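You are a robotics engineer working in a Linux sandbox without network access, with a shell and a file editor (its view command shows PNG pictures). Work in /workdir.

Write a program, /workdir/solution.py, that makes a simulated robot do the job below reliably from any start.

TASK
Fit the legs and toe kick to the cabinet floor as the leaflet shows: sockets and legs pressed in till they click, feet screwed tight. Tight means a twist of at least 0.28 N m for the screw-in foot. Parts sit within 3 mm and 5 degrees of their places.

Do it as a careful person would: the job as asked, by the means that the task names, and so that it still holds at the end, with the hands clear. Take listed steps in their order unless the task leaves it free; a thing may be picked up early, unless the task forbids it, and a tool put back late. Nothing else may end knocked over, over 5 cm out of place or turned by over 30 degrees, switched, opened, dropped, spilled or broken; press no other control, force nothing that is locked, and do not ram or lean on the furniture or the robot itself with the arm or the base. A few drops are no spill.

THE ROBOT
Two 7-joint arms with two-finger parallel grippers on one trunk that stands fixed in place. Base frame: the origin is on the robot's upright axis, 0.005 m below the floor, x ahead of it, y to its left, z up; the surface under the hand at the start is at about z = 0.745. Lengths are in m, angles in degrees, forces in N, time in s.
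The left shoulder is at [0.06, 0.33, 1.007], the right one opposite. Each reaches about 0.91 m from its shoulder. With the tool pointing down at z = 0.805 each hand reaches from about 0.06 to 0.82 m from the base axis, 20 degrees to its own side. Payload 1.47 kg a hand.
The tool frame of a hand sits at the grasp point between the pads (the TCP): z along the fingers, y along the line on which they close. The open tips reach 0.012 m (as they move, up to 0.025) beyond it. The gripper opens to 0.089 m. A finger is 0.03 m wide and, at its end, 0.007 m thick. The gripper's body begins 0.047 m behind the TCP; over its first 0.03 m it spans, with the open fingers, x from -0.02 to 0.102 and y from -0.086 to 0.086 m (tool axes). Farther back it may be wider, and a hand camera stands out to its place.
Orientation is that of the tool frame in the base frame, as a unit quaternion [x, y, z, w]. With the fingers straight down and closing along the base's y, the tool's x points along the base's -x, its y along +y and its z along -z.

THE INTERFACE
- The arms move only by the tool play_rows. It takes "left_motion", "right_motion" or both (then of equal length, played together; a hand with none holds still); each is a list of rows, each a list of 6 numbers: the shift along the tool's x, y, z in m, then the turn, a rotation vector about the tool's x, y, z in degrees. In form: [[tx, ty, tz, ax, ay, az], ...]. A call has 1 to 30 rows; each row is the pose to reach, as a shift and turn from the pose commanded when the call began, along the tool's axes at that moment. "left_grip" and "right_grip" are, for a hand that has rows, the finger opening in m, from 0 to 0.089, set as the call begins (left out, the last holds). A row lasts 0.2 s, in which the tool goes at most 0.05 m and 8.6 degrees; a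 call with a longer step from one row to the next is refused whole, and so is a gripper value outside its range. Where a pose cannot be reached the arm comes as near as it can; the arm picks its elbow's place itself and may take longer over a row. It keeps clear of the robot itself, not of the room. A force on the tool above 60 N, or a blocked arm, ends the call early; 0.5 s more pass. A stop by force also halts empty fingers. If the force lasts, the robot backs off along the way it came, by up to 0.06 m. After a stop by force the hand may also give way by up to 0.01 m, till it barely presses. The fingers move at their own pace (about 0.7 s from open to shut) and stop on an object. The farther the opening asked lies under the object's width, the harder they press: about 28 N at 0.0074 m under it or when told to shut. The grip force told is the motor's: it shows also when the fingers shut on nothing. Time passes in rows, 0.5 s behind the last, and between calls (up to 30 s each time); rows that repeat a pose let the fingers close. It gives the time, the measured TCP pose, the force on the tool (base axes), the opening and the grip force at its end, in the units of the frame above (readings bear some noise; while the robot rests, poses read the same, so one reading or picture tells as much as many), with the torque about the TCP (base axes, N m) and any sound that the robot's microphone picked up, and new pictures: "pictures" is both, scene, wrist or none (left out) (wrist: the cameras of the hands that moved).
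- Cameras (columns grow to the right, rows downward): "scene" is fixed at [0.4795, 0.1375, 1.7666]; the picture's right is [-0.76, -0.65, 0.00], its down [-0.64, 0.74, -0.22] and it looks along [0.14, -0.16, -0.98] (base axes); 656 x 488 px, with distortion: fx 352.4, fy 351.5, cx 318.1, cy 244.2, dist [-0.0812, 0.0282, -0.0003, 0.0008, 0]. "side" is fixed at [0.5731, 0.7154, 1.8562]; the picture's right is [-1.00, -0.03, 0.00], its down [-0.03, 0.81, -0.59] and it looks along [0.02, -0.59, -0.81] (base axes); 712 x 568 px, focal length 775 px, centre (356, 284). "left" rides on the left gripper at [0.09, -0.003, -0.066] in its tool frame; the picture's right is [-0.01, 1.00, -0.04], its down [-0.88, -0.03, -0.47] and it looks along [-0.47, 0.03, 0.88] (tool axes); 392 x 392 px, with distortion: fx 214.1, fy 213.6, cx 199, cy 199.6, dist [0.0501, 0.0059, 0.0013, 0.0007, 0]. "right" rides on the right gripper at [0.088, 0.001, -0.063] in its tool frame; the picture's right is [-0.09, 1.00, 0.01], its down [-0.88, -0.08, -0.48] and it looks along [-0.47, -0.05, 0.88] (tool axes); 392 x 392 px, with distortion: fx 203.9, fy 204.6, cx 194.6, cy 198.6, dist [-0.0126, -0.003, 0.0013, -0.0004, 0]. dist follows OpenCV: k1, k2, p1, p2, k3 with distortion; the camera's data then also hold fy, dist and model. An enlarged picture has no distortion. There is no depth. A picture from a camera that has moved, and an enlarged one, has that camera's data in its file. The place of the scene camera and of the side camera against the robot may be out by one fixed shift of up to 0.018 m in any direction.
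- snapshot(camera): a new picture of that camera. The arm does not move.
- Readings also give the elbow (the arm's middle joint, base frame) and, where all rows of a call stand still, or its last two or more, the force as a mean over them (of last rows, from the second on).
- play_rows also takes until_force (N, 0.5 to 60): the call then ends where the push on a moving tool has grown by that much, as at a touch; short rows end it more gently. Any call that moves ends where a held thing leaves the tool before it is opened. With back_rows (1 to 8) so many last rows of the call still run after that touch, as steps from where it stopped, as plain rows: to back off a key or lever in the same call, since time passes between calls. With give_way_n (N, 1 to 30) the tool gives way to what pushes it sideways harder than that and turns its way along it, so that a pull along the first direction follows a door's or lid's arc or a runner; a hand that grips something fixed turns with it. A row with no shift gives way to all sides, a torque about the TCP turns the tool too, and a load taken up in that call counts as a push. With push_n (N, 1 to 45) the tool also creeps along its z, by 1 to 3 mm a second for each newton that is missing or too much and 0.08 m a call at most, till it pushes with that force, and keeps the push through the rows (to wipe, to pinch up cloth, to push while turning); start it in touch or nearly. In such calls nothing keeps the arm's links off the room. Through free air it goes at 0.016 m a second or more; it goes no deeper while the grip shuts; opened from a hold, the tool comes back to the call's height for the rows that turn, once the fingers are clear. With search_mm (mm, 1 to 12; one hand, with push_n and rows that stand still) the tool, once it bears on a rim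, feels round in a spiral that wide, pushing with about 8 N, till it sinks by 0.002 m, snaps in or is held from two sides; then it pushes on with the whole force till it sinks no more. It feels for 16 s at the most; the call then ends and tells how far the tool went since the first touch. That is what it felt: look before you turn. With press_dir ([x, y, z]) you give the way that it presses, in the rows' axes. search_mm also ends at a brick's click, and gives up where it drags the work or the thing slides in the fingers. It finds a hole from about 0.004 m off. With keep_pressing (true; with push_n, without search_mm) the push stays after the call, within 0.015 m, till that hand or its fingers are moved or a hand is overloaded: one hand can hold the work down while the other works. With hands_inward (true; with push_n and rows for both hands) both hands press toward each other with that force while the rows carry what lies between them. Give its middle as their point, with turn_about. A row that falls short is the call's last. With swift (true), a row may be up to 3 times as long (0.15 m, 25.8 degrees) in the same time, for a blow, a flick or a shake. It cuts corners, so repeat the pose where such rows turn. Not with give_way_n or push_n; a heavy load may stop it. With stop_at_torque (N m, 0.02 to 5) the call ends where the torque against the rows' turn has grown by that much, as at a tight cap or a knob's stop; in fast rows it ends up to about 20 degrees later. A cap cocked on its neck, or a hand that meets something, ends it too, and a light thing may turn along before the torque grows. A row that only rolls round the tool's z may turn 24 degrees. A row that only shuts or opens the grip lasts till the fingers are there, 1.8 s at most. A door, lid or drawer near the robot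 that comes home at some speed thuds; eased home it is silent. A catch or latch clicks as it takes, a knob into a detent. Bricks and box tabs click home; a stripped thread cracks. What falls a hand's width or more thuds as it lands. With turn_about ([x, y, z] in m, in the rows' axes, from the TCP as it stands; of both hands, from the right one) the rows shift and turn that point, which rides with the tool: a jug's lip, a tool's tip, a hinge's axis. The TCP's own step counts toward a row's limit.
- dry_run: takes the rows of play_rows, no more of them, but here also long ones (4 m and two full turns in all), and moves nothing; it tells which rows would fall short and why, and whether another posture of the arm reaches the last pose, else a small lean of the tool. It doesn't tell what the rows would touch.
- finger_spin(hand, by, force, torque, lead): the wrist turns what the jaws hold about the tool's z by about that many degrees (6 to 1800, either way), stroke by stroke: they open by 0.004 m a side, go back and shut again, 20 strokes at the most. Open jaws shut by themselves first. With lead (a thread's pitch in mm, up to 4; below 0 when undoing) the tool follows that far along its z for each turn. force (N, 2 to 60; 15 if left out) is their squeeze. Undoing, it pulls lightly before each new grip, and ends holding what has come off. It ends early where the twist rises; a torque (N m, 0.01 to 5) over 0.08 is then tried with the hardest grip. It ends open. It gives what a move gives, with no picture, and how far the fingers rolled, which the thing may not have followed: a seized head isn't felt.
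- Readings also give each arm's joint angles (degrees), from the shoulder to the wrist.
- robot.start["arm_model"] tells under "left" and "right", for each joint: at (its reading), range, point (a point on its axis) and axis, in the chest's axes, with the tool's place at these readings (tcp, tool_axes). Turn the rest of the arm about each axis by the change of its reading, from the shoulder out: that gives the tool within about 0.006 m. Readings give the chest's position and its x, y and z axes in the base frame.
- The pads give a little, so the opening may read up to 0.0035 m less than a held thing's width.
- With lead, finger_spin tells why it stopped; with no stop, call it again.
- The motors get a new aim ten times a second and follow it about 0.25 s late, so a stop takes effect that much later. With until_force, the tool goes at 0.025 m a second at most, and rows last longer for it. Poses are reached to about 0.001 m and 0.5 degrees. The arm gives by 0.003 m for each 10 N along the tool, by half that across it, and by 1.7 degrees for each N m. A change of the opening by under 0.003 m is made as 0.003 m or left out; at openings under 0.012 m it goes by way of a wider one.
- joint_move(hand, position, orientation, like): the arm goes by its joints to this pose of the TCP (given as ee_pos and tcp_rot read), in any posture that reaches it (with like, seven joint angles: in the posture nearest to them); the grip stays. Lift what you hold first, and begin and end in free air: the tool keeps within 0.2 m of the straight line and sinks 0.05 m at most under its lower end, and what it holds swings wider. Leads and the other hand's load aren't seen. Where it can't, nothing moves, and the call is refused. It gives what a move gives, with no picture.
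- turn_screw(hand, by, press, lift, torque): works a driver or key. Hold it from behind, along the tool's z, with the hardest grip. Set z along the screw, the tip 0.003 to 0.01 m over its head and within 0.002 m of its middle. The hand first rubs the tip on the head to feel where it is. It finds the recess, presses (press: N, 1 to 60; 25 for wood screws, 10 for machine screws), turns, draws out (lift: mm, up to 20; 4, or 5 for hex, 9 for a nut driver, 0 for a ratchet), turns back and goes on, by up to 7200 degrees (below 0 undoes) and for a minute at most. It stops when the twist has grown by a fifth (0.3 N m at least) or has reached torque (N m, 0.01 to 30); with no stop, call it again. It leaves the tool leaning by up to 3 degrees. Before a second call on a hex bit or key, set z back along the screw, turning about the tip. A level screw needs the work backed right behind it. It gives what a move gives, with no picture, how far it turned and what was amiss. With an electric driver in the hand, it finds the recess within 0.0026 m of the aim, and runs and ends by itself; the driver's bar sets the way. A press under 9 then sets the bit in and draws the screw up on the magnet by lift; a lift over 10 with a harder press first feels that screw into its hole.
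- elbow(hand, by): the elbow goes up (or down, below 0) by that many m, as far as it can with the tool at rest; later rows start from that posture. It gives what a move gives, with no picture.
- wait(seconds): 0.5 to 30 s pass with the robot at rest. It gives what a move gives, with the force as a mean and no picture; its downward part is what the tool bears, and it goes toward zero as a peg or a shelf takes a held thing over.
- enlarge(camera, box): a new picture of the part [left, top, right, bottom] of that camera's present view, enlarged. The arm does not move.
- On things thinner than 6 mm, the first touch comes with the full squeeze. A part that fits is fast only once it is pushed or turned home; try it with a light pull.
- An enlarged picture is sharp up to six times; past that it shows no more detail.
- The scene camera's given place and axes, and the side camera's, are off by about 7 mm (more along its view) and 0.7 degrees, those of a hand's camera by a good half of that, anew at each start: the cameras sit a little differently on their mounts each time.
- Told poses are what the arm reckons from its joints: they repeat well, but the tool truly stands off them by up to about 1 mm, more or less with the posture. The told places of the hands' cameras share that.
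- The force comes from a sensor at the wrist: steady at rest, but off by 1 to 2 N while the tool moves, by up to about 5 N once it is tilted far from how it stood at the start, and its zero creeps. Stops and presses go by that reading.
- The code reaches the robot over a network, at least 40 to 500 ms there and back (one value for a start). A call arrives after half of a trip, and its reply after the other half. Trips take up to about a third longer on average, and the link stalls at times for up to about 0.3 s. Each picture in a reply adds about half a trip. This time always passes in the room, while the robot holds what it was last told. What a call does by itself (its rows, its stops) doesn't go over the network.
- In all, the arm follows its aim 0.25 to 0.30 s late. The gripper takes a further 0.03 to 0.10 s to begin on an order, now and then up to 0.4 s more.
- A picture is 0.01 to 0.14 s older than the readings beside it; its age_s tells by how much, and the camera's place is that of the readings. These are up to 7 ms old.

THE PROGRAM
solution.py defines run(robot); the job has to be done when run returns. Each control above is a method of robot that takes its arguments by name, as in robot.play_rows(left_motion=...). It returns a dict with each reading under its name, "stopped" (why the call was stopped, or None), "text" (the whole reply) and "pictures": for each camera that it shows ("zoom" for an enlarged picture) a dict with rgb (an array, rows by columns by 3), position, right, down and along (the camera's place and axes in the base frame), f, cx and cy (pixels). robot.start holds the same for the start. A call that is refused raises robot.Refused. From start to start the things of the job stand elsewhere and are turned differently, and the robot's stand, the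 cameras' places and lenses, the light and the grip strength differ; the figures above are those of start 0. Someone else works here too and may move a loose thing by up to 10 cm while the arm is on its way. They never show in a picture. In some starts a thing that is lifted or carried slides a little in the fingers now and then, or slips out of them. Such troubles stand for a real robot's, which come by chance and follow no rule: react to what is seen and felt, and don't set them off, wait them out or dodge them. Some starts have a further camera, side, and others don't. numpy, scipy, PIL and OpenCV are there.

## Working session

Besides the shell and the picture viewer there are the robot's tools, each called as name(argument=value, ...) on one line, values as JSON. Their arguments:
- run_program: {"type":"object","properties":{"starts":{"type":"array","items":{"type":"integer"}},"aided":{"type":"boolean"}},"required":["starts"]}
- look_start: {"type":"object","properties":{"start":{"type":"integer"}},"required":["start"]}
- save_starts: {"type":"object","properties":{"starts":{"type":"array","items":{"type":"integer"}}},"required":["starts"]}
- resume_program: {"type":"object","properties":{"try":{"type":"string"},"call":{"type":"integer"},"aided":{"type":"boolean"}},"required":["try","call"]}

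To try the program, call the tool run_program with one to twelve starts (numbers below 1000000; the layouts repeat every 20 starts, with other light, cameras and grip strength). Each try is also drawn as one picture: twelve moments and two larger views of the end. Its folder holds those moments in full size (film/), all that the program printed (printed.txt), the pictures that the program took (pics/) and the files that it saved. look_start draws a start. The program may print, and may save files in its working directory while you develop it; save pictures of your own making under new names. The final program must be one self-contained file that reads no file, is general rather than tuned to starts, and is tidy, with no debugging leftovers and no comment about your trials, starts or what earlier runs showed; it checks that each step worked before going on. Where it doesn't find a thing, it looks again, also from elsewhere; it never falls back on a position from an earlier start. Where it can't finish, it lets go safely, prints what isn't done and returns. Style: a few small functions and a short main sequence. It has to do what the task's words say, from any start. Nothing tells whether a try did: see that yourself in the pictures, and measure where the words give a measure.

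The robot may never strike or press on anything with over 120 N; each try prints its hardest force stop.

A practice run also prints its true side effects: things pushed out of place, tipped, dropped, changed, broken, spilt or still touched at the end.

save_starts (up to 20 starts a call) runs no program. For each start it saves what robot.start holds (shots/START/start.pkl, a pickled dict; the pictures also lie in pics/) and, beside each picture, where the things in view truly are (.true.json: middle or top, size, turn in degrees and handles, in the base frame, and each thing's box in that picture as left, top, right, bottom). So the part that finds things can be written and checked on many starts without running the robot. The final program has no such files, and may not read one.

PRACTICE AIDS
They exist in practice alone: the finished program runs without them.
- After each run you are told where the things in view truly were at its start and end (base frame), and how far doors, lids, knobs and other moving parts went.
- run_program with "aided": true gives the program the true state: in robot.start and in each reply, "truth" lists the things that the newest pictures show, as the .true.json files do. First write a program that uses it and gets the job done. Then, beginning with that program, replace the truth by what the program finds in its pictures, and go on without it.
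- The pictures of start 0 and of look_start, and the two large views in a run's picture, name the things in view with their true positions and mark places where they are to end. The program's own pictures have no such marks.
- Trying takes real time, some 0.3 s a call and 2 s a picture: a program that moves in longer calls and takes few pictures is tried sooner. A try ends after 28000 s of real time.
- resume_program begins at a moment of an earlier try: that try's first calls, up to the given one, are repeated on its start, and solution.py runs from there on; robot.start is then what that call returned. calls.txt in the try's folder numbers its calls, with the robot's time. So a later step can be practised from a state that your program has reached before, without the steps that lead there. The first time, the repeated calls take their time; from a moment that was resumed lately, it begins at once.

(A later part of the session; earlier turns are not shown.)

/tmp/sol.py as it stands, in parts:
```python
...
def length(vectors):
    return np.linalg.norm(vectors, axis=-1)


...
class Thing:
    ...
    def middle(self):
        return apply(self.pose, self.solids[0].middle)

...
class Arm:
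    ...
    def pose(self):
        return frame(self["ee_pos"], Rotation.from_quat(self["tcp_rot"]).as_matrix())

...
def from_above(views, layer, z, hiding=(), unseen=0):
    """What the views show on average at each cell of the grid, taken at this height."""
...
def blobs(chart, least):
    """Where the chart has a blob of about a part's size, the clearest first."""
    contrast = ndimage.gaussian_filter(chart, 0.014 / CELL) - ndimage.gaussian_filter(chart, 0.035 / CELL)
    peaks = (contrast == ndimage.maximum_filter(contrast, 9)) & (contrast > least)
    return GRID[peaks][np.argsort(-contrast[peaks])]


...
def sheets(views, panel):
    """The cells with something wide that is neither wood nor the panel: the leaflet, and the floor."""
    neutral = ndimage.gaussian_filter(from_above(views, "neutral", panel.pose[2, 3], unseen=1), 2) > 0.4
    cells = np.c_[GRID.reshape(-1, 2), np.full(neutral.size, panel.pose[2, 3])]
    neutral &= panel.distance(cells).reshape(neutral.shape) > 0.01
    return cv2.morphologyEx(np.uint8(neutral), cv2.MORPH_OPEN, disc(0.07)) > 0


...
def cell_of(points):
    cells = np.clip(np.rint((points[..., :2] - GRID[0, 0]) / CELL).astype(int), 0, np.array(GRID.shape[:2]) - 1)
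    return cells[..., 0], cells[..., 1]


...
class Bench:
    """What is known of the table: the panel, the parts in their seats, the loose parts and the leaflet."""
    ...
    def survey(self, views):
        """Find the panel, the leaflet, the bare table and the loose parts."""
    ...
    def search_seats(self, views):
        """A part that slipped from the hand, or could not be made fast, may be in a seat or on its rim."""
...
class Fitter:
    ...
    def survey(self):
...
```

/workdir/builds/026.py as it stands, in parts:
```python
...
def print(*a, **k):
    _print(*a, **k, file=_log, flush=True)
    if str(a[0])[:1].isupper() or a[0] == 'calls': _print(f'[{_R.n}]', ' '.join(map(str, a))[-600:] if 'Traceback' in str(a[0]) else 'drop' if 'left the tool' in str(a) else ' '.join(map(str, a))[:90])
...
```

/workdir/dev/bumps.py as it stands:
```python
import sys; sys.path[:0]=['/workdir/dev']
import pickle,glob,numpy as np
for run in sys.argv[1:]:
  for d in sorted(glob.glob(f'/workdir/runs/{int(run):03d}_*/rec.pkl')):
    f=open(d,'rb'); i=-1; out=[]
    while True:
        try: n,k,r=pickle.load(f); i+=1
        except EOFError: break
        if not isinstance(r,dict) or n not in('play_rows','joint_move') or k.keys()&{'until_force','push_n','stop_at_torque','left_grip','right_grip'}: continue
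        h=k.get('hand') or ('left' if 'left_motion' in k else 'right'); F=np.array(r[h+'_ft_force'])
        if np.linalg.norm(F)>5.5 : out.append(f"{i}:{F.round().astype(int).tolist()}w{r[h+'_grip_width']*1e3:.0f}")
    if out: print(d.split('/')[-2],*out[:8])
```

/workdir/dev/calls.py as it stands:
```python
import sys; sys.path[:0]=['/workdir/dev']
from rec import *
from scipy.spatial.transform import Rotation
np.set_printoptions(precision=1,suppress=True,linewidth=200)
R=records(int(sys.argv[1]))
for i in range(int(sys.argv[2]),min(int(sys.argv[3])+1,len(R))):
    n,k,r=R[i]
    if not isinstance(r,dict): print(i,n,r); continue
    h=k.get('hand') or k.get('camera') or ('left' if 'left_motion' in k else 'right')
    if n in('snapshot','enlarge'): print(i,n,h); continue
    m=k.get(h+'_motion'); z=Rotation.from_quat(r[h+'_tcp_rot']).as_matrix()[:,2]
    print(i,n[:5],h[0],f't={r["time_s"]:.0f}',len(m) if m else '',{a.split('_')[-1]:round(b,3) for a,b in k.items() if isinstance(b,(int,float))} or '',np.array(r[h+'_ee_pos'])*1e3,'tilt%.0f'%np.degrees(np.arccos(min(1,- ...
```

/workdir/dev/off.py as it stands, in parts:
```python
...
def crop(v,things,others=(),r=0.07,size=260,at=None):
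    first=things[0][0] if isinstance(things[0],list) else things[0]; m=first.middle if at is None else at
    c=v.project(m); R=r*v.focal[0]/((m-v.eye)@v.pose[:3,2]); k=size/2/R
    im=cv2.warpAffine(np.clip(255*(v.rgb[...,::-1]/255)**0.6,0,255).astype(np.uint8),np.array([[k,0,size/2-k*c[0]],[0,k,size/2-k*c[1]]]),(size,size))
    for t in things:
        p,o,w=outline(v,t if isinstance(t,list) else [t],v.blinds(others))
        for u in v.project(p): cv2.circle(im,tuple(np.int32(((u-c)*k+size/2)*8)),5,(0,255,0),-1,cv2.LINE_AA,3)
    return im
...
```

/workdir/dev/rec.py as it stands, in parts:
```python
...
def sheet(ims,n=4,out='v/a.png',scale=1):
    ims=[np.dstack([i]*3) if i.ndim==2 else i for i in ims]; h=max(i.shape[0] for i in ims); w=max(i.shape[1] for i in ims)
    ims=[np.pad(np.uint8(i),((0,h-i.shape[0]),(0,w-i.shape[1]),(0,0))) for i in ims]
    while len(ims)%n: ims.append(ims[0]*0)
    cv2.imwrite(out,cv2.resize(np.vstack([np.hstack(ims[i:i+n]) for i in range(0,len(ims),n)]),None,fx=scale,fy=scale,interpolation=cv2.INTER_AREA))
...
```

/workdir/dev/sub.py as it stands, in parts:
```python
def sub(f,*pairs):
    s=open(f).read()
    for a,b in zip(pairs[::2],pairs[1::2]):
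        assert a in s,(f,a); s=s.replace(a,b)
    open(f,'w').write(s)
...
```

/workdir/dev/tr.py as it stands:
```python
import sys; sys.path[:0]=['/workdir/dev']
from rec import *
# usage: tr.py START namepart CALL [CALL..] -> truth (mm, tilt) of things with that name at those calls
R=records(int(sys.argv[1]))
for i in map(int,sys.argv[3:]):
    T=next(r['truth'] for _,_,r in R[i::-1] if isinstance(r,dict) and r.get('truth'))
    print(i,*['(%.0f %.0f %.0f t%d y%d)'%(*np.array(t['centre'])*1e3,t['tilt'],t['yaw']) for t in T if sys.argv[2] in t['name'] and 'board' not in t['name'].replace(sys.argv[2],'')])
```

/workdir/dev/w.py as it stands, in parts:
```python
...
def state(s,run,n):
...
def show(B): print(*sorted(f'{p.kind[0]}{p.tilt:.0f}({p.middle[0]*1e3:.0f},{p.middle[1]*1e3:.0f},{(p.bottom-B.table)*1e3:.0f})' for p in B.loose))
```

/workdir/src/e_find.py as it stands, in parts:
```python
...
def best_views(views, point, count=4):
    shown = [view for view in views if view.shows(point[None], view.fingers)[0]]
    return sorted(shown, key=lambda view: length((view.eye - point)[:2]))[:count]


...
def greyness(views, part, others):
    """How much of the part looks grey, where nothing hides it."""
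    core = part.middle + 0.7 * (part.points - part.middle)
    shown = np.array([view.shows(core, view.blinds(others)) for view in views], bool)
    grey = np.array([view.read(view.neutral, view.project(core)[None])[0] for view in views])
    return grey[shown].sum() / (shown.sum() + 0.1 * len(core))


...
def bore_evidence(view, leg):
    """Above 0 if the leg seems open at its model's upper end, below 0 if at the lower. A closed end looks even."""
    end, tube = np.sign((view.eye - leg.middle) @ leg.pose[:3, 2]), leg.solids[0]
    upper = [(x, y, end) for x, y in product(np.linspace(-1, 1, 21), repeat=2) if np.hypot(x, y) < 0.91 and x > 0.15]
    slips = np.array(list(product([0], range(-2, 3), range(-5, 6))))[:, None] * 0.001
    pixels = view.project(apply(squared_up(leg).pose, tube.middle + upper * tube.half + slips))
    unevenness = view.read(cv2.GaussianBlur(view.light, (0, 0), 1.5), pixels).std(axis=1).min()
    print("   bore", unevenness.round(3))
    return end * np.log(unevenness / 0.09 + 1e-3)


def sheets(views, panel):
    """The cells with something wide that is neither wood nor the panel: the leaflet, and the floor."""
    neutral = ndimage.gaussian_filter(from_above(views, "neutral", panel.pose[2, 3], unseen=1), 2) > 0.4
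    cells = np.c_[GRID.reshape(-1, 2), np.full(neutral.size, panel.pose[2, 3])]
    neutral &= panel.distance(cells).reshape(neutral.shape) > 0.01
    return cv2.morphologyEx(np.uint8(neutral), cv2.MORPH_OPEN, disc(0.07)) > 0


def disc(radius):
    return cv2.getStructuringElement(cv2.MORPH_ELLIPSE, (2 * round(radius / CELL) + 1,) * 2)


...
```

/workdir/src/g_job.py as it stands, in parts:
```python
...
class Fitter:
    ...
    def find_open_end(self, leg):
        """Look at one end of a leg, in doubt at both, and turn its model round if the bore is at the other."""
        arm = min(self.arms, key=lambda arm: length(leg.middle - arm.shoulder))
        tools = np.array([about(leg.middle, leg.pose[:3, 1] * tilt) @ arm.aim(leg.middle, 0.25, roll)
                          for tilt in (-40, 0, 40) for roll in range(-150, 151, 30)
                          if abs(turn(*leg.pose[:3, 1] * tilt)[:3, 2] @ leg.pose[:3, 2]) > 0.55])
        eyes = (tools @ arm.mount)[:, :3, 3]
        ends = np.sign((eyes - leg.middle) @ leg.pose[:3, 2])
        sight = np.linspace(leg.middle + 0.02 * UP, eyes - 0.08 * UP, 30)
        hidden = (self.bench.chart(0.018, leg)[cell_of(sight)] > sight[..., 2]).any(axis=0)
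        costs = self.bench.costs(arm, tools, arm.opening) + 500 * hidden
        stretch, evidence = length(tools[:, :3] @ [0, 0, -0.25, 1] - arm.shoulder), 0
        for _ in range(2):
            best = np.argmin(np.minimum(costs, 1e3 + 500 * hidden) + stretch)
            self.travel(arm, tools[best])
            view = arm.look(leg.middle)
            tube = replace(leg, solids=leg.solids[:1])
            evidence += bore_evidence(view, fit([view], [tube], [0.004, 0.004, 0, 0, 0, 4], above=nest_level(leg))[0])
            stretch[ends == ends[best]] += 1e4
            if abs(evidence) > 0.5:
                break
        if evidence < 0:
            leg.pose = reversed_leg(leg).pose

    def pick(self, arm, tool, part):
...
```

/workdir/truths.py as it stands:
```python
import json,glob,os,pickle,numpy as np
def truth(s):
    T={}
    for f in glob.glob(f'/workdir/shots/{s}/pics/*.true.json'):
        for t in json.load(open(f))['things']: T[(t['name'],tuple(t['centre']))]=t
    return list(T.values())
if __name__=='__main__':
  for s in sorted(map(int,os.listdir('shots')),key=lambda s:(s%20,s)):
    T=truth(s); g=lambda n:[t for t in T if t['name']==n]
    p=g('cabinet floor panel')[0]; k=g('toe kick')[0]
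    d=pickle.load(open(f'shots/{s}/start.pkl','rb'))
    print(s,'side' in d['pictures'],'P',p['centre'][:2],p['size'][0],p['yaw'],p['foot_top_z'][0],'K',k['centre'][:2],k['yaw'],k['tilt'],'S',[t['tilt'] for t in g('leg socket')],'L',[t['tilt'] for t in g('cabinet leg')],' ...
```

```bash
cd /workdir; cat dev/show.py | head -30; cat dev/bores.py | head -40; cat dev/off.py | head -50; rm -f v/a.png; python3 dev/show.py 63:63,68,73,75,77,254 2>&1 | head
```

```text
import sys; sys.path[:0]=['dev']
from off import *
ims=[]
for a in sys.argv[1:]:
    s,ns=a.split(':'); ns=list(map(int,ns.split(','))); F=[x for x in fits(int(s),['pick','track_load','track_panel']) if x['n'] in ns]
    for n in ns:
        X=[x for x in F if x['n']==n]; T=[[t.at(x['got'].pose@inverse(x['things'][0].pose)@t.pose) for t in x['things']] for x in X]
        ims.append(label(draw(X[0]['view'],T,k=1.3),f'{s}:{n}'))
sheet(ims,3)
import sys; sys.path[:0]=['/workdir/dev']
from rec import *
import re
ims=[]
for s in map(int,sys.argv[1:]):
    d=sorted(glob.glob(f'/workdir/runs/*_start{s}'))[-1]; vals=[l.split()[1] for l in open(d+'/log.txt') if l.startswith('   bore')]
    Z=[(i,r['pictures']['zoom']['rgb']) for i,(n,k,r) in enumerate(records(s)) if n=='enlarge'][:8]
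    for (i,z),v in zip(Z,vals):
        z=cv2.resize(np.uint8(255*(z[...,::-1]/255)**0.6),(200,200),interpolation=cv2.INTER_AREA); ims.append(label(z,f'{s}/{i} {v}'))
sheet(ims,8)
import sys,glob; sys.path[:0]=['dev','.']
from rec import *
from truths import truth
open('/tmp/sol.py','w').write(_s:=''.join(open(f).read() for f in sorted(glob.glob('src/*.py')))); exec(compile(_s,'/tmp/sol.py','exec'))
np.set_printoptions(precision=4,suppress=True,linewidth=170)
ST=[34,21,23,22,26,29,31,33,36,20]
def shots(s,C={}):
    out=[]; last={}
    for i,(n,k,r) in enumerate(records(s)):
        if not isinstance(r,dict): continue
        if n in('snapshot','enlarge'):
            h=k['camera']; T=frame(last[h+'_ee_pos'],Rotation.from_quat(last[h+'_tcp_rot']).as_matrix())
            v=View(r['pictures'][h if n=='snapshot' else 'zoom'],C.get(h,np.eye(4)),Thing('f',hand(T,last[h+'_grip_width']).solids[:10],T)); v.side=h; v.n=i; v.tool=T; out.append(v)
        else: last.update(r)
    return out
def draw(v,things,others=(),k=2,box=None):
    im=cv2.resize(np.clip(255*(v.rgb[...,::-1]/255)**0.6,0,255).astype(np.uint8),None,fx=k,fy=k)
    for t in things:
        p,o,w=outline(v,t if isinstance(t,list) else [t],v.blinds(others))
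        for u in v.project(p): cv2.circle(im,tuple(np.int32((u+.5)*k*8-4)),5,(0,255,0),-1,cv2.LINE_AA,3)
    return im
def crop(v,things,others=(),r=0.07,size=260,at=None):
    first=things[0][0] if isinstance(things[0],list) else things[0]; m=first.middle if at is None else at
    c=v.project(m); R=r*v.focal[0]/((m-v.eye)@v.pose[:3,2]); k=size/2/R
    im=cv2.warpAffine(np.clip(255*(v.rgb[...,::-1]/255)**0.6,0,255).astype(np.uint8),np.array([[k,0,size/2-k*c[0]],[0,k,size/2-k*c[1]]]),(size,size))
    for t in things:
        p,o,w=outline(v,t if isinstance(t,list) else [t],v.blinds(others))
        for u in v.project(p): cv2.circle(im,tuple(np.int32(((u-c)*k+size/2)*8)),5,(0,255,0),-1,cv2.LINE_AA,3)
    return im
def calibrated(s,n=(9,17)):
    V=shots(s); g=find_panel(V[0],0.76); P,sc,C=calibrate([V[:n[0]],V[n[0]:n[1]]],*g)
    return shots(s,dict(zip([V[0].side,V[n[0]].side],C))),model('panel',sc,P),sc
if __name__=='__main__':
    for s in ST:
        V,p,sc=calibrated(s); t=[t for t in truth(s) if 'panel' in t['name']][0]; print(s,round((p.middle[2]-t['centre'][2])*1e3,1),round(sc*266.6-t['size'][0]*1e3,1),end=' | ')

def fits(s,who,run='*'):
    """the logged fits of a run, rebuilt with the current src: dicts with view, things, got, others, truth, tool"""
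    d=sorted(glob.glob(f'/workdir/runs/{run}_start{s}/fits.pkl'))[-1]; f=open(d,'rb'); R=records(s,d.split('/')[-2][:3])
    while True:
        try: x=pickle.load(f)
        except EOFError: return
        if x['who'] not in who or R[x['n']][0]!='snapshot': continue
        n=x['n']; h=R[n][1]['camera']; last=next(r for _,_,r in R[n::-1] if h+'_tcp_rot' in r); T=frame(last[h+'_ee_pos'],Rotation.from_quat(last[h+'_tcp_rot']).as_matrix()); m=lambda p:model(p[0],x['scale'],p[1])
        yield dict(x,s=s,tool=T,truth=R[n][2].get('truth'),view=View(R[n][2]['pictures'][h],x['corr'][h],Thing('f',hand(T,last[h+'_grip_width']).solids[:10],T)),got=m(x['got']),**{k:[m(p) for p in x.get(k,[])] for k in('things','others','fitted')})
Traceback (most recent call last):
  File "/workdir/dev/show.py", line 8, in <module>
    ims.append(label(draw(X[0]['view'],T,k=1.3),f'{s}:{n}'))
                          ~^^^
IndexError: list index out of range
```

View /workdir/v/a.png

```text
The path /workdir/v/a.png does not exist. Please provide a valid path.
```

```bash
cd /workdir; rm -f v/a.png; python3 dev/bores.py 63 61 62 64 2>&1 | head; grep -h "   bore" runs/026_*/log.txt | awk '{print $2}' | sort -n | tr '\n' ' '
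```

```text
0.005 0.016 0.018 0.021 0.022 0.024 0.025 0.026 0.029 0.031 0.038 0.046 0.051 0.052 0.054 0.067 0.081 0.094 0.111 0.135 0.142 0.145 0.151 0.156 0.165 0.173 0.175 0.178 0.19 0.2 0.207 0.213 0.216 0.231 0.236 0.237 0.238 0.238 0.241 0.245 0.247 0.25 0.25 0.254 0.262 0.276 0.279 0.281 0.292 0.298 0.31 0.322 0.345 0.368 0.409 0.434 0.46 0.463 0.47 0.479 0.484 0.489 0.516 0.525 0.529 0.546 0.564 0.678 0.728 0.76 0.797 
```

View /workdir/v/a.png

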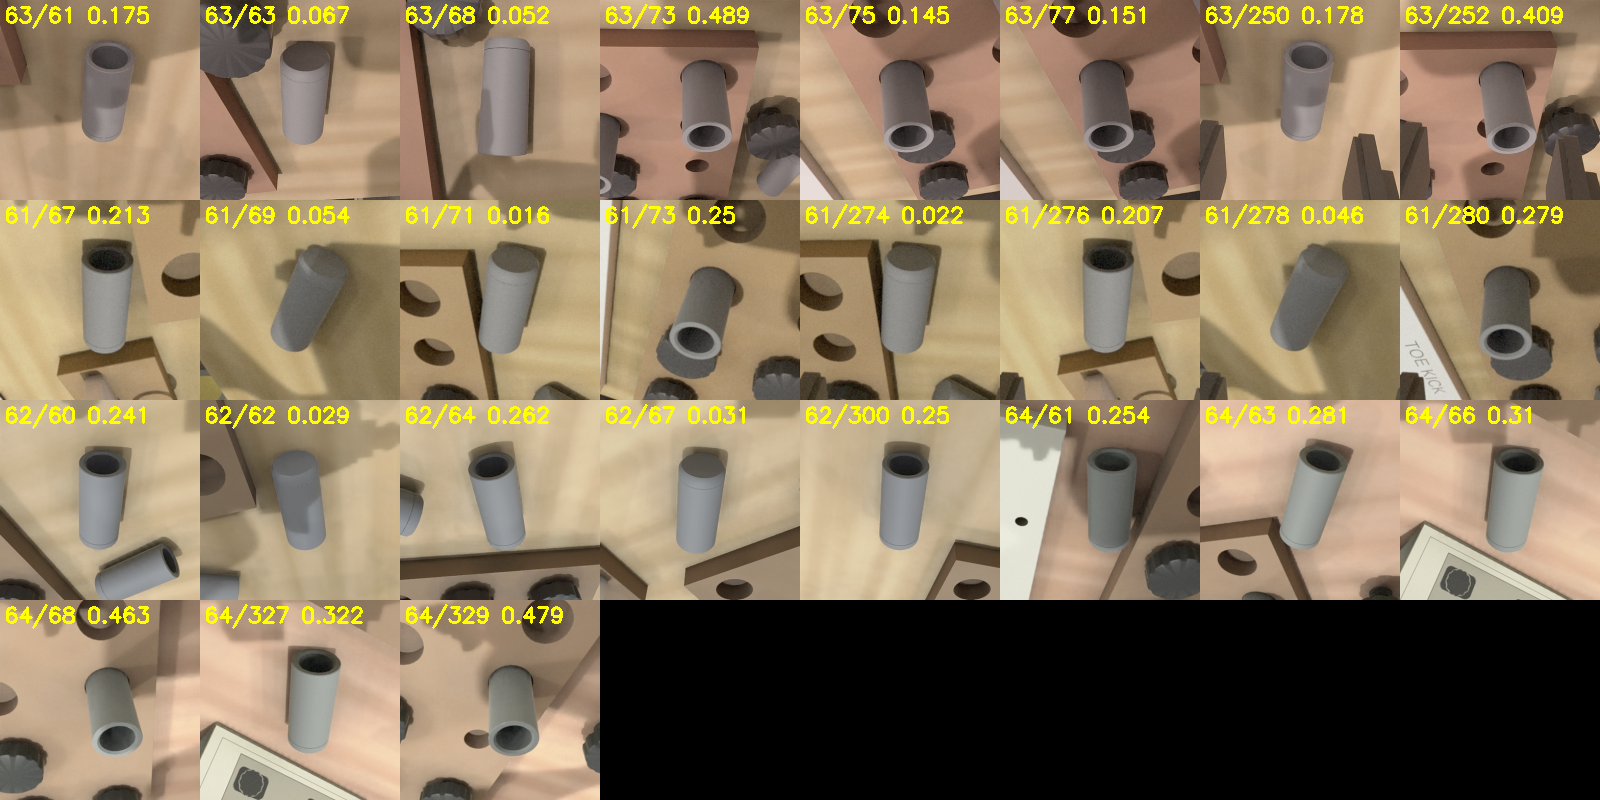

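```bash
cd /workdir; cat dev/w.py; cat dev/sub.py; python3 - <<'E'
import sys; sys.path[:0]=['dev']
from sub import sub
sub('src/e_find.py','''    end, tube = np.sign((view.eye - leg.middle) @ leg.pose[:3, 2]), leg.solids[0]
''','''    facing = (view.eye - leg.middle) @ leg.pose[:3, 2] / length(view.eye - leg.middle)
    if abs(facing) < 0.45:
        return 0.0
    end, tube = np.sign(facing), leg.solids[0]
''')
sub('src/g_job.py','''        costs = self.bench.costs(arm, tools, arm.opening) + 500 * hidden
        stretch, evidence = length(tools[:, :3] @ [0, 0, -0.25, 1] - arm.shoulder), 0
        for _ in range(2):
            best = np.argmin(np.minimum(costs, 1e3 + 500 * hidden) + stretch)
''','''        stretch = length(tools[:, :3] @ [0, 0, -0.25, 1] - arm.shoulder)
        costs, evidence = np.minimum(self.bench.costs(arm, tools, arm.opening), 1000) + 500 * hidden + stretch, 0
        for _ in range(2):
            best = costs.argmin()
''')
sub('src/g_job.py','''            stretch[ends == ends[best]] += 1e4
            if abs(evidence) > 0.5:
                break
''','''            if abs(evidence) > 0.5:
                break
            costs[ends == ends[best]] += 300
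            costs[best] = np.inf
''')
E
```

```text
"""state(s, run, n): Bench, arms, views of the survey whose track_panel was at call n (current src)"""
from off import *
def state(s,run,n):
    d=glob.glob(f'/workdir/runs/{run}_start{s}/fits.pkl')[0]; f=open(d,'rb'); R=records(s,run); X=[]
    while True:
        try: X.append(pickle.load(f))
        except EOFError: break
    ns=[x['n'] for x in X if x['who']=='track_panel']; n=max(m for m in ns if ns.count(m)>=4 and m<=n); x=next(x for x in X if x['n']==n and x['who']=='track_panel')
    B=Bench(x['fitted'][0][1],x['scale'])
    for k,p in x['fitted'][1:]:
        seat=min(range(1 if k=='toe kick' else 4),key=lambda i:length((B.home(k,i).pose-p)[:3,3])); B.fast.add((k,seat))
    V=[]; last={}
    for i,(nm,k,r) in enumerate(R[:n+1]):
        if not isinstance(r,dict): continue
        if nm=='snapshot': h=k['camera']; V.append((r['pictures'][h],h,frame(last[h+'_ee_pos'],Rotation.from_quat(last[h+'_tcp_rot']).as_matrix()),last[h+'_grip_width']))
        elif nm!='enlarge': last.update(r)
    V=[View(p,x['corr'][h],Thing('f',hand(T,w).solids[:10],T)) for p,h,T,w in V[-(18 if len(V)<24 else 10):]]
    class Rb: start=R[0][2]
    T=next(r['truth'] for _,_,r in R[n::-1] if isinstance(r,dict) and r.get('truth')) if R[0][2].get('truth') else None
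    return B,[Arm(Rb,h) for h in('right','left')],V,T
def show(B): print(*sorted(f'{p.kind[0]}{p.tilt:.0f}({p.middle[0]*1e3:.0f},{p.middle[1]*1e3:.0f},{(p.bottom-B.table)*1e3:.0f})' for p in B.loose))
def sub(f,*pairs):
    s=open(f).read()
    for a,b in zip(pairs[::2],pairs[1::2]):
        assert a in s,(f,a); s=s.replace(a,b)
    open(f,'w').write(s)
def cut(f,a,b,new):
    s=open(f).read(); i=s.index(a); j=s.index(b,i) if b else len(s); open(f,'w').write(s[:i]+new+s[j:])
```

```bash
cd /workdir; grep -n "facing" src/e_find.py | head -3; cat > /tmp/q.py <<'E'
import sys; sys.path[:0]=['dev']
from w import *
import off
ti=Bench.take_in
def take(s,m,known=()):
    print('  take',*[f'{p.kind[0]}{p.tilt:.0f}({p.middle[0]*1e3:.0f},{p.middle[1]*1e3:.0f}):{q:.2f}' for p,q in sorted(m,key=lambda x:-x[1]) if q>.25]); ti(s,m,known)
Bench.take_in=take
ims=[]
for n in (258,329):
    B,A,V,T=state(63,'026',n); B.survey(V); show(B)
    f=[p for p in B.loose if p.middle[1]<-.65]
    for p in f:
        ims+=[crop(v,[p],r=.12) for v in best_views(V,p.middle)[:2]]; B.loose.remove(p)
    B.search_seats(V); show(B)
sheet(ims,4)
E
rm -f v/a.png; python3 /tmp/q.py 2>&1 | cut -c1-400 | head -20
```

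```text
162:    facing = (view.eye - leg.middle) @ leg.pose[:3, 2] / length(view.eye - leg.middle)
163:    if abs(facing) < 0.45:
165:    end, tube = np.sign(facing), leg.solids[0]
   kick 2 [(0.38, 0), (0.76, 0)]
  take t0(626,-13):0.76
  take f0(376,-259):0.73 l90(690,-393):0.70 f0(464,-254):0.70 f0(379,-347):0.69 f0(532,-412):0.66 l0(598,-339):0.59 l0(598,-339):0.58 l0(534,-251):0.56 l0(598,-338):0.55 l0(534,-252):0.54 l0(535,-252):0.50 l90(419,-701):0.50 l180(380,64):0.35 s0(356,73):0.26 l180(378,65):0.26
  take
f0(376,-259,3) f0(379,-347,6) f0(464,-254,5) f0(532,-412,-1) l0(534,-251,3) l0(598,-339,3) l90(419,-701,14) l90(690,-393,1) t0(626,-13,22)
  take l1(360,104):0.44
f0(376,-259,3) f0(379,-347,6) f0(464,-254,5) f0(532,-412,-1) l0(534,-251,3) l0(598,-339,3) l1(360,104,32) l90(690,-393,1) t0(626,-13,22)
   kick 2 [(0.47, 0), (0.79, 0)]
  take t0(626,-13):0.79
  take f0(376,-258):0.73 f0(464,-254):0.73 f0(379,-348):0.72 f0(531,-412):0.68 l0(534,-251):0.61 l0(534,-251):0.59 l0(534,-251):0.58 l90(345,-712):0.58 l90(350,-708):0.58 l180(598,-339):0.56 l180(598,-339):0.56 l180(598,-339):0.53 l90(523,-711):0.49 l90(250,-564):0.49 l90(516,-719):0.49 l90(243,-562):0.48 l90(259,-565):0.48 l90(451,-708):0.41 l90(450,-717):0.41 l90(361,-721):0.32
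  take
f0(376,-258,6) f0(379,-348,6) f0(464,-254,5) f0(531,-412,-1) l0(534,-251,3) l180(598,-339,-2) l90(345,-712,12) t0(626,-13,22)
  take l0(360,103):0.52
f0(376,-258,6) f0(379,-348,6) f0(464,-254,5) f0(531,-412,-1) l0(360,103,21) l0(534,-251,3) l180(598,-339,-2) t0(626,-13,22)
```

View /workdir/v/a.png

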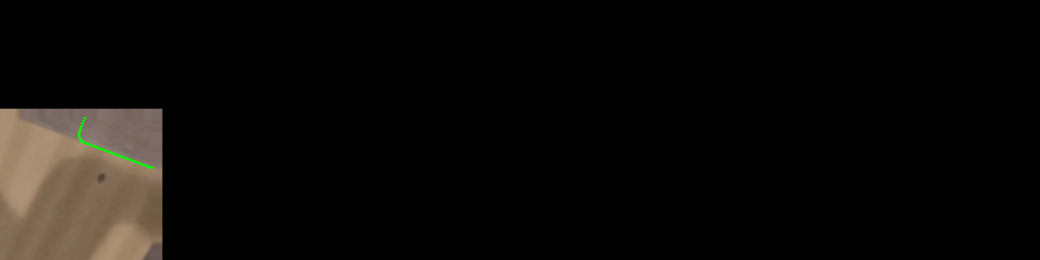

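```bash
cd /workdir; cat > /tmp/q.py <<'E'
import sys; sys.path[:0]=['dev']
from w import *
B,A,V,T=state(63,'026',329)
wide=sheets(V,B.panel); g=from_above(V,'grey',B.table+.031); nn=from_above(V,'neutral',B.panel.pose[2,3],unseen=1)
ims=[np.uint8(255*np.dstack([x]*3))[::-1,::-1].copy() for x in (wide*1.,g,nn)]
for b in blobs(g,.15):
    i,j=cell_of(b)
    for im in ims: cv2.circle(im,(im.shape[1]-1-int(j),im.shape[0]-1-int(i)),3,(0,0,255),1)
sheet(ims,3)
E
rm -f v/a.png; python3 /tmp/q.py 2>&1 | cut -c1-400 | head -20
```

```text
(no output)
```

View /workdir/v/a.png

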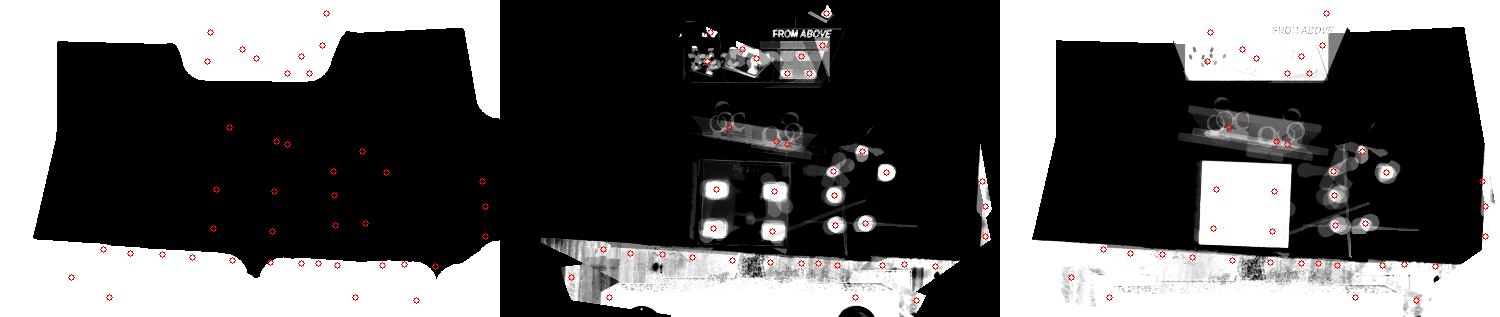

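```bash
cd /workdir; python3 - <<'E'
import sys; sys.path[:0]=['dev']
from sub import sub
sub('src/e_find.py','''    return cv2.morphologyEx(np.uint8(neutral), cv2.MORPH_OPEN, disc(0.07)) > 0
''','''    wide = cv2.morphologyEx(np.pad(np.uint8(neutral), 50, constant_values=1), cv2.MORPH_OPEN, disc(0.07))
    return cv2.morphologyEx(wide, cv2.MORPH_CLOSE, disc(0.07))[50:-50, 50:-50] > 0
''','''grey[shown].sum() / (shown.sum() + 0.1 * len(core))''','''grey[shown].sum() / max(shown.sum() + 0.1 * len(core), len(core))''')
E
echo 61; grep -v track_panel runs/026_start61/log.txt | grep -B12 -A1 -E "twisted|left the tool" | grep -v "down 0" | cut -c1-200; python3 dev/tr.py 61 "cabinet leg" 228 232 234 | cut -c1-200;  python3 dev/calls.py 61 418 429 | cut -c1-170; python3 dev/tr.py 61 "cabinet leg" 418 440 460| cut -c1-200
```

```text
61
   gap socket 1 [-0.2  0.2  1. ]
   heard 203 snap
[205 t=343] left leg [ 0.5193 -0.3614] -> 1 tilts 52 38
   211 pick 0.68 -0.5 -1.6 -0.0 0.0 -0.0 2.1
   side -0.10857602333339987 [-2.1  2.6  3.9]
   side -0.09207460422077826 [-2.   2.6  4.3]
   gauge 5.8 [ 0.1 -0.8  0.8]
   233 track_load 0.29 1.6 -1.0 -0.0 -0.0 0.0 0.7
Setback: the leg has twisted in the hand
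   kick 2 [(0.46, 0), (0.78, 0)]
--
   gauge -1.2 [-0.1  0.6  1.3]
   407 track_load 0.53 -1.4 -0.2 -0.0 0.0 -0.3 -0.8
   gap leg 3 [0.3 0.3 1. ]
   heard 419 snap
[420 t=710] right toe kick [0.5904 0.0493] -> 0 tilts 0 0
   423 pick 0.76 0.1 0.4 -0.1 0.0 0.0 0.0
Setback: stopped in row 2 (right hand): the held thing left the tool; the commanded pose is now the measured one
   kick 2 [(0.47, 0), (0.79, 0)]
228 (460 -203 790 t0 y-62) (366 -419 764 t90 y51) (265 -40 865 t1 y30) (583 -184 764 t90 y76)
232 (460 -203 790 t0 y-62) (366 -419 764 t90 y51) (265 -35 847 t1 y30) (583 -184 764 t90 y76)
234 (460 -203 790 t0 y-62) (366 -419 764 t90 y51) (265 -35 888 t1 y30) (583 -184 764 t90 y76)
418 play_ r t=704 4 {'force': 4} [261.2  86.8 873.7] tilt0 F [0.2 0.3 1. ] w0.0  
419 play_ r t=709 23 {'force': 44} [260.9  86.6 872.5] tilt0 F [-0.3 -0.9  2.3] w0.0 snap hand): the force on the tool changed by as mu
420 play_ r t=710 3  [260.8  86.  913. ] tilt0 F [0.1 0.3 0.9] w0.0  
421 play_ r t=711 1 {'grip': 0.044} [261.2  86.  913.1] tilt0 F [0.1 0.2 1.1] w43.5  
422 joint r t=713   [590.3  49.1 915.2] tilt0 F [0.1 0.6 0.9] w43.5  
423 snapshot right
424 play_ r t=714 2  [590.7  49.8 895.9] tilt0 F [0.4 0.5 1. ] w43.5  
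425 play_ r t=718 12 {'force': 6} [590.9  50.1 855.4] tilt0 F [0.1 0.1 0.5] w43.5  
426 play_ r t=719 1 {'grip': 0.0} [590.7  50.1 855.3] tilt0 F [-0.5  0.4  0.7] w16.5  
427 play_ r t=720 2  [590.5  50.  885.4] tilt0 F [0.3 0.6 1.1] w0.0  and): the held thing left the tool; the comma
428 play_ r t=721 1 {'grip': 0.013} [590.5  50.  885.4] tilt0 F [0.1 0.6 0.7] w12.9  
429 play_ r t=722 4  [590.4  50.3 945.4] tilt0 F [0.4 0.5 0.6] w12.9  
418 (261 86 810 t0 y-16) (266 -36 809 t0 y32) (447 -29 809 t0 y-74) (442 94 809 t0 y-30)
440 (262 87 809 t0 y-16) (266 -36 809 t0 y32) (447 -29 809 t0 y-74) (442 94 809 t0 y-30)
460 (262 87 809 t0 y-16) (266 -36 809 t0 y32) (447 -29 809 t0 y-74) (442 94 809 t0 y-30) (819 142 879 t0 y-88)
```

```bash
cd /workdir; echo 64; grep -B14 -A1 -E "^Setback" runs/026_start64/log.txt | grep -v "down 0" | cut -c1-160; python3 dev/calls.py 64 276 296 | cut -c1-170
```

```text
64
   heard 260 snap
[261 t=481] right leg [ 0.6666 -0.3076] -> 0 tilts 45 45
   267 pick 0.93 0.8 1.3 0.0 0.0 -0.0 0.6
   side -0.06968800263744167 [ 0.2 -0.2  2.2]
   side -0.04962585965887612 [ 0.1 -0.9  3. ]
REFUSED 282 joint_move it found no way there; nothing moved
   286 track_panel 0.70 -1.1 -1.4 0.0 0.0 0.0 -0.2
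   286 track_panel 0.70 -1.1 -1.4 0.0 0.0 0.0 -0.2
   gauge -12.1 [ 0.4  0.3 -1. ]
REFUSED 290 joint_move it found no way there; nothing moved
Setback: the seat is not where it was
   323 track_panel 0.82 -1.3 -0.9 0.0 0.0 0.0 0.4
--
   tighten 0.37 [-7.3 -6.8 24.8]
   tighten 0.38 [-6.8 -6.7 24.6]
   tighten 0.37 [-6.  -5.7 22.9]
   tighten 0.76 [-5.9 -6.2 23.1]
[555 t=1034] right foot [ 0.3578 -0.3532] -> 2 tilts 15 15
   559 pick 0.73 0.8 -0.3 0.0 0.0 0.0 -0.1
   566 track_panel 0.77 1.0 1.3 0.0 0.0 0.0 -0.7
   566 track_panel 0.77 1.0 1.3 0.0 0.0 0.0 -0.7
   gauge -0.7 [-1.5 -1.2 -0.4]
   570 track_load 0.28 -0.2 0.1 0.0 0.0 0.0 -0.2
Setback: the foot has twisted in the hand
   602 track_panel 0.78 -0.1 0.8 0.0 0.0 0.0 0.1
276 play_ r t=501 4 {'force': 6} [ 640.7 -326.9  774.7] tilt45 F [-0.9 -0.6 -0.8] w46.1  
277 play_ r t=503 4 {'force': 6} [ 642.1 -326.7  767.4] tilt45 F [-0.8 -0.5 -0.8] w46.1  and): the force on the tool changed by as muc
278 play_ r t=504 1  [ 642.2 -326.8  767.6] tilt45 F [-0.8 -0.7 -0.8] w46.1  
279 play_ r t=505 1 {'grip': 0.0} [ 642.4 -326.8  769. ] tilt45 F [-0.7 -0.8  1.7] w34.1  
280 play_ r t=506 2  [ 642.3 -326.6  797.9] tilt45 F [-0.8 -0.4 -1.3] w34.1  
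281 play_ r t=508 6  [ 642.2 -326.6  932.7] tilt45 F [-0.5 -0.7 -1.3] w34.1  
282 joint_move it found no way there; nothing moved
283 joint r t=510   [598.3 -98.1 933.5] tilt45 F [-0.9 -0.7 -1.3] w33.6  
284 joint r t=512   [453.2  37.5 931.7] tilt45 F [-1.3 -0.4 -1.6] w33.6  
285 play_ r t=514 3  [453.   37.8 883.1] tilt46 F [-0.9 -0.1 -1.1] w33.6  
286 snapshot right
287 play_ r t=515 2  [452.3  36.2 878.1] tilt45 F [-0.8 -0.8 -1.1] w33.6  
288 play_ r t=520 25 {'force': 4} [453.3  36.  830.9] tilt45 F [ 0.4  0.3 -1. ] w33.6  
289 play_ r t=522 4  [452.8  35.1 912.1] tilt45 F [-1.  -0.7 -1.1] w33.6  
290 joint_move it found no way there; nothing moved
291 joint r t=524   [598.6 -93.3 917.3] tilt46 F [-0.5 -0.5 -1.4] w33.6  
292 joint r t=527   [ 637.7 -319.1  912. ] tilt45 F [-0.8 -0.7 -1.4] w33.6  
293 play_ r t=528 5  [ 638.6 -318.3  808.6] tilt45 F [-0.8 -0.7 -1. ] w33.6  
294 play_ r t=532 16 {'force': 4} [ 638.8 -318.7  771.5] tilt45 F [-0.5 -0.1 -0.7] w33.6  hand): the force on the tool changed by as mu
295 play_ r t=533 1 {'grip': 0.046} [ 638.8 -318.8  771.5] tilt45 F [-0.8 -0.2 -0.9] w45.6  
296 play_ r t=534 3  [ 639.  -319.1  816.7] tilt45 F [-0.6 -0.9 -0.8] w45.6  
```

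```bash
cd /workdir; cat dev/feet.py | head -20; python3 dev/feet.py 026 2>&1 | cut -c1-200 | head -50; grep -h heard runs/026_*/log.txt | awk '{print $3,$4,$5}' | sort | uniq -c; python3 dev/bumps.py 026 2>&1 | cut -c1-200 | head -20
```

```text
import sys,glob,re
for run in sys.argv[1:]:
  for d in sorted(glob.glob(f'/workdir/runs/{int(run):03d}_*/log.txt')):
    L=open(d).read(); m=re.search(r's=([\d.]+)',L)
    if not m: continue
    s=float(m[1]); out=[]
    for b in re.split(r'\n(?=\[\d+ t=)',L):
        if 'gap foot' not in b: continue
        t=re.search(r'tilts (\d+) (\d+)',b); g=[round(float(x)/s,1) for x in re.findall(r'gap foot.*?([\d.]+) *\]',b)]; st=re.findall(r'stroke \S+ (\S+)',b); T=[float(x) for x in re.findall(r'tighten (\S+)',b)]
        out.append(f"{t[2] if t[2]!='0' else ''}{g}r{st[-1] if st else ''}T{len(T)}:{max(T+[0])}")
    if out: print(d.split('/')[-2][-2:],s,*out)
60 1.0245 [10.0]r0.3T9:0.85 [9.8]r0.1T9:1.12 [10.1]r0.3T7:0.56 [10.0]r0.4T9:1.22
61 1.0246 [11.1]r0.0T9:0.9 [11.5]r0.2T7:0.89 [11.6]r0.3T6:0.99 15[11.7]r0.3T7:0.82
62 0.9378 [10.9]r0.0T8:0.65 15[11.1]r0.1T8:0.97 15[11.2]r0.2T8:0.94 65[10.7]r0.0T8:0.72
63 1.0043 [13.5]r0.2T6:0.85 [13.6]r0.3T7:0.76 [13.8]r0.5T6:0.83 15[13.5]r0.2T6:0.88
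64 0.9676 [12.7]r0.1T8:0.67 15[12.8]r0.2T8:0.77 [12.9]r0.3T8:0.76 15[13.0]r0.3T7:0.92
65 1.0258 [9.9]r0.0T7:0.87 [10.1]r0.1T7:0.8 [10.3]r0.4T9:0.97 [10.5]r0.6T8:1.29
66 1.0555 [12.9]r0.3T8:0.6 [12.5]r0.0T10:0.69 [12.9]r0.4T9:0.71 [12.9]r0.4T9:0.75
67 1.052 [11.4]r0.2T19:1.21 [11.2]r0.0T17:0.67 [11.4]r0.2T9:0.62 [11.6]r0.4T20:0.9
68 1.0412 [10.9]r0.5T7:1.1 [10.9]r0.4T7:0.82 [10.9]r0.5T8:0.84 [10.7]r0.2T7:0.73
69 0.9889 [12.5]r0.2T9:0.79 15[12.8]r0.5T9:0.68 15[12.7]r0.3T8:0.9 45[13.0]r0.6T9:0.61
70 0.9522 [12.6]r0.2T10:0.85 [12.6]r0.2T8:0.83 15[12.6]r0.2T8:0.76 15[12.6]r0.2T9:0.76
71 0.9746 [12.6]r0.6T8:0.79 [12.3]r0.2T7:1.06 [12.3]r0.2T7:1.09 [12.4]r0.3T6:0.76
     96 snap  
      1 thud  
026_start61 326:[2, 5, -1]w48 328:[2, 5, -2]w48 331:[2, 5, -2]w35 332:[2, 5, -2]w35 356:[3, 5, -2]w48 358:[2, 4, -2]w48 360:[3, 4, 3]w48 361:[3, 4, -2]w48
```

View /workdir/runs/026_start67/film.png

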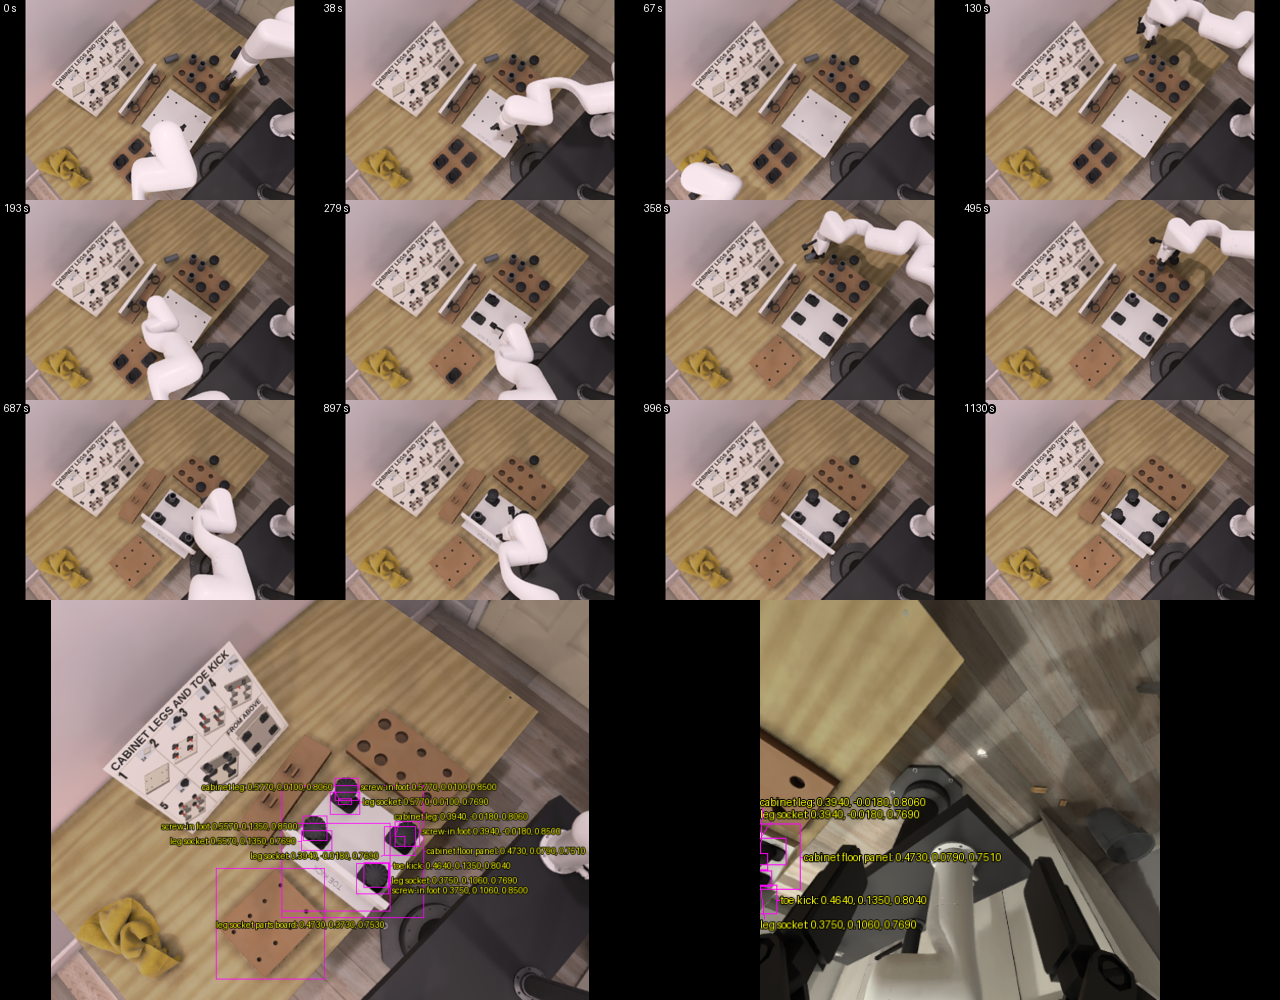

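```bash
cd /workdir; grep -E "stroke|tighten|gap foot" runs/026_start67/log.txt | awk '{ if ($1=="tighten") printf "%s ", $2; else printf "\n%s", $0 " | " }' | cut -c1-220; echo;  grep -E "stroke|tighten|gap foot" runs/026_start66/log.txt | awk '{ if ($1=="tighten") printf "%s ", $2; else printf "\n%s", $0 " | " }' | cut -c1-220 | head -12; echo; python3 dev/calls.py 61 322 334 j| cut -c1-190; python3 dev/calls.py 62 262 269 | cut -c1-170;  python3 dev/tr.py 62 "cabinet leg" 262 300| cut -c1-200
```

```text
   gap foot 2 [ 0.4 -0.3 12. ] | 
   stroke 154 8.4 0.02 0.0561 | 
   stroke 155 4.7 0.03 0.0564 | 
   stroke 154 1.0 0.03 0.0561 | 
   stroke -89 0.2 -0.18 0.0564 | 0.2 0.23 0.26 0.26 0.29 0.29 0.45 0.14 0.11 0.14 0.26 0.29 0.25 0.2 0.14 0.05 -0.01 0.5 1.21 
   gap foot 3 [ 0.2 -0.2 11.8] | 
   stroke 145 8.3 0.02 0.0564 | 
   stroke 154 4.6 0.0 0.0561 | 
   stroke 155 0.9 0.03 0.0561 | 
   stroke -77 0.0 -0.17 0.0561 | 0.18 0.19 0.2 0.23 0.07 0.15 0.12 0.17 0.25 0.24 0.22 0.15 0.04 0.13 0.05 0.3 0.67 
   gap foot 0 [ 0.4 -0.1 12. ] | 
   stroke 153 8.4 0.01 0.0561 | 
   stroke 156 4.7 0.04 0.0561 | 
   stroke 155 1.0 0.02 0.0564 | 
   stroke -90 0.2 -0.2 0.0561 | 0.21 0.25 0.28 0.31 0.29 0.32 0.25 0.43 0.62 
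   gap foot 1 [ 0.8  0.1 12.2] | 
   stroke 147 8.6 0.04 0.0555 | 
   stroke 154 5.0 0.02 0.0555 | 
   stroke 155 1.3 0.01 0.0561 | 
   stroke -82 0.4 -0.16 0.0555 | 0.17 0.2 0.23 0.28 0.31 0.35 0.36 0.34 0.38 0.19 0.27 0.2 0.08 0.06 0.17 0.18 0.2 0.18 0.47 0.9 


   gap foot 1 [-0.1  0.2 13.6] | 
   stroke 153 9.9 0.02 0.0561 | 
   stroke 155 6.2 0.03 0.0564 | 
   stroke 155 2.5 0.03 0.0561 | 
   stroke 27 0.3 -0.2 0.0564 | 0.2 0.23 0.25 0.28 0.28 0.28 0.52 0.6 
   gap foot 3 [ 0.   0.1 13.2] | 
   stroke 152 9.5 0.04 0.0564 | 
   stroke 155 5.8 0.01 0.0558 | 
   stroke 155 2.1 0.02 0.0564 | 
   stroke 20 0.0 -0.14 0.0561 | 0.14 0.18 0.21 0.23 0.26 0.3 0.32 0.32 0.32 0.69 
   gap foot 2 [-0.3  0.4 13.6] | 

322 play_ r t=559 1 {'grip': 0.048} [ 299.7 -560.  1056.8] tilt0 F [0.1 0.7 0.6] w48.0   [-43 -29  -1 129   0  80   1]
323 joint l t=561   [ 499.1  326.  1001.9] tilt0 F [0.3 0.2 0.3] w0.0   [  1  -7   0 119   0  68 -69]
324 joint l t=563   [ 299.1  560.1 1056.7] tilt0 F [0.1 0.  0.1] w0.0   [-43 -29  -1 129   0  80   2]
325 joint r t=565   [ 337.9 -492.1  931.1] tilt30 F [ 1.3  3.2 -0.3] w48.0   [-45 -17  -3 142  27  71 -71]
326 joint r t=567   [ 345.7 -444.3  836.6] tilt52 F [ 1.7  5.2 -1.4] w48.0   [ -49   -4   -4  155   58   64 -148]
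327 snapshot right
328 play_ r t=569 2  [ 345.  -442.8  817.1] tilt52 F [ 1.8  5.4 -1.9] w48.0   [ -49    0   -4  155   61   62 -152]
329 play_ r t=572 12 {'force': 6} [ 346.3 -443.   777.2] tilt52 F [ 1.7  5.3 -1.4] w48.0   [ -48    9   -3  153   66   58 -160]
330 play_ r t=573 1 {'grip': 0.0} [ 346.3 -443.   777.2] tilt52 F [ 2.   5.1 -1.5] w34.8   [ -48    9   -3  153   66   58 -160]
331 play_ r t=574 2  [ 346.  -442.9  807.2] tilt52 F [ 1.9  5.4 -2.5] w34.8   [ -48    2   -4  155   62   60 -154]
332 play_ r t=576 5  [ 345.5 -443.4  906. ] tilt52 F [ 1.6  5.2 -2.1] w34.8   [ -52  -17   -2  155   52   72 -137]
333 joint r t=578   [ 375.5 -237.5  910.3] tilt43 F [ 2.7  0.1 -1.5] w34.8   [ -6  -2   1 133  31  82 -64]
334 joint r t=580   [282.5 -34.3 906.6] tilt38 F [ 0.5 -3.9 -0.1] w34.8   [ 43  15   5 109   8  92  13]
262 joint r t=549   [ 587.5 -441.5  840.3] tilt52 F [0.1 0.7 0.8] w44.8  
263 snapshot right
264 play_ r t=551 2  [ 587.  -439.5  819.4] tilt52 F [0.2 0.6 0.9] w44.8  
265 play_ r t=554 11 {'force': 6} [ 587.3 -439.1  780.1] tilt52 F [0.2 0.6 0.8] w44.8  
266 play_ r t=556 1 {'grip': 0.0} [ 587.2 -439.3  780.3] tilt52 F [0.1 0.8 0.9] w32.0  
267 play_ r t=558 2  [ 587.3 -439.2  810.1] tilt52 F [-0.2  0.4  0. ] w32.0  
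268 play_ r t=560 5  [ 587.9 -439.4  929.8] tilt52 F [0.4 0.9 0.8] w0.0 thud and): the held thing left the tool; the comma
269 play_ r t=561 1 {'grip': 0.013} [ 587.9 -439.4  929.6] tilt52 F [0.3 0.6 0.8] w12.8  
262 (405 -102 807 t0 y49) (295 -78 807 t0 y48) (440 59 807 t0 y-25) (589 -408 765 t90 y87)
300 (405 -102 807 t0 y49) (295 -78 807 t0 y48) (440 59 807 t0 y-25) (615 -446 765 t90 y9)
```

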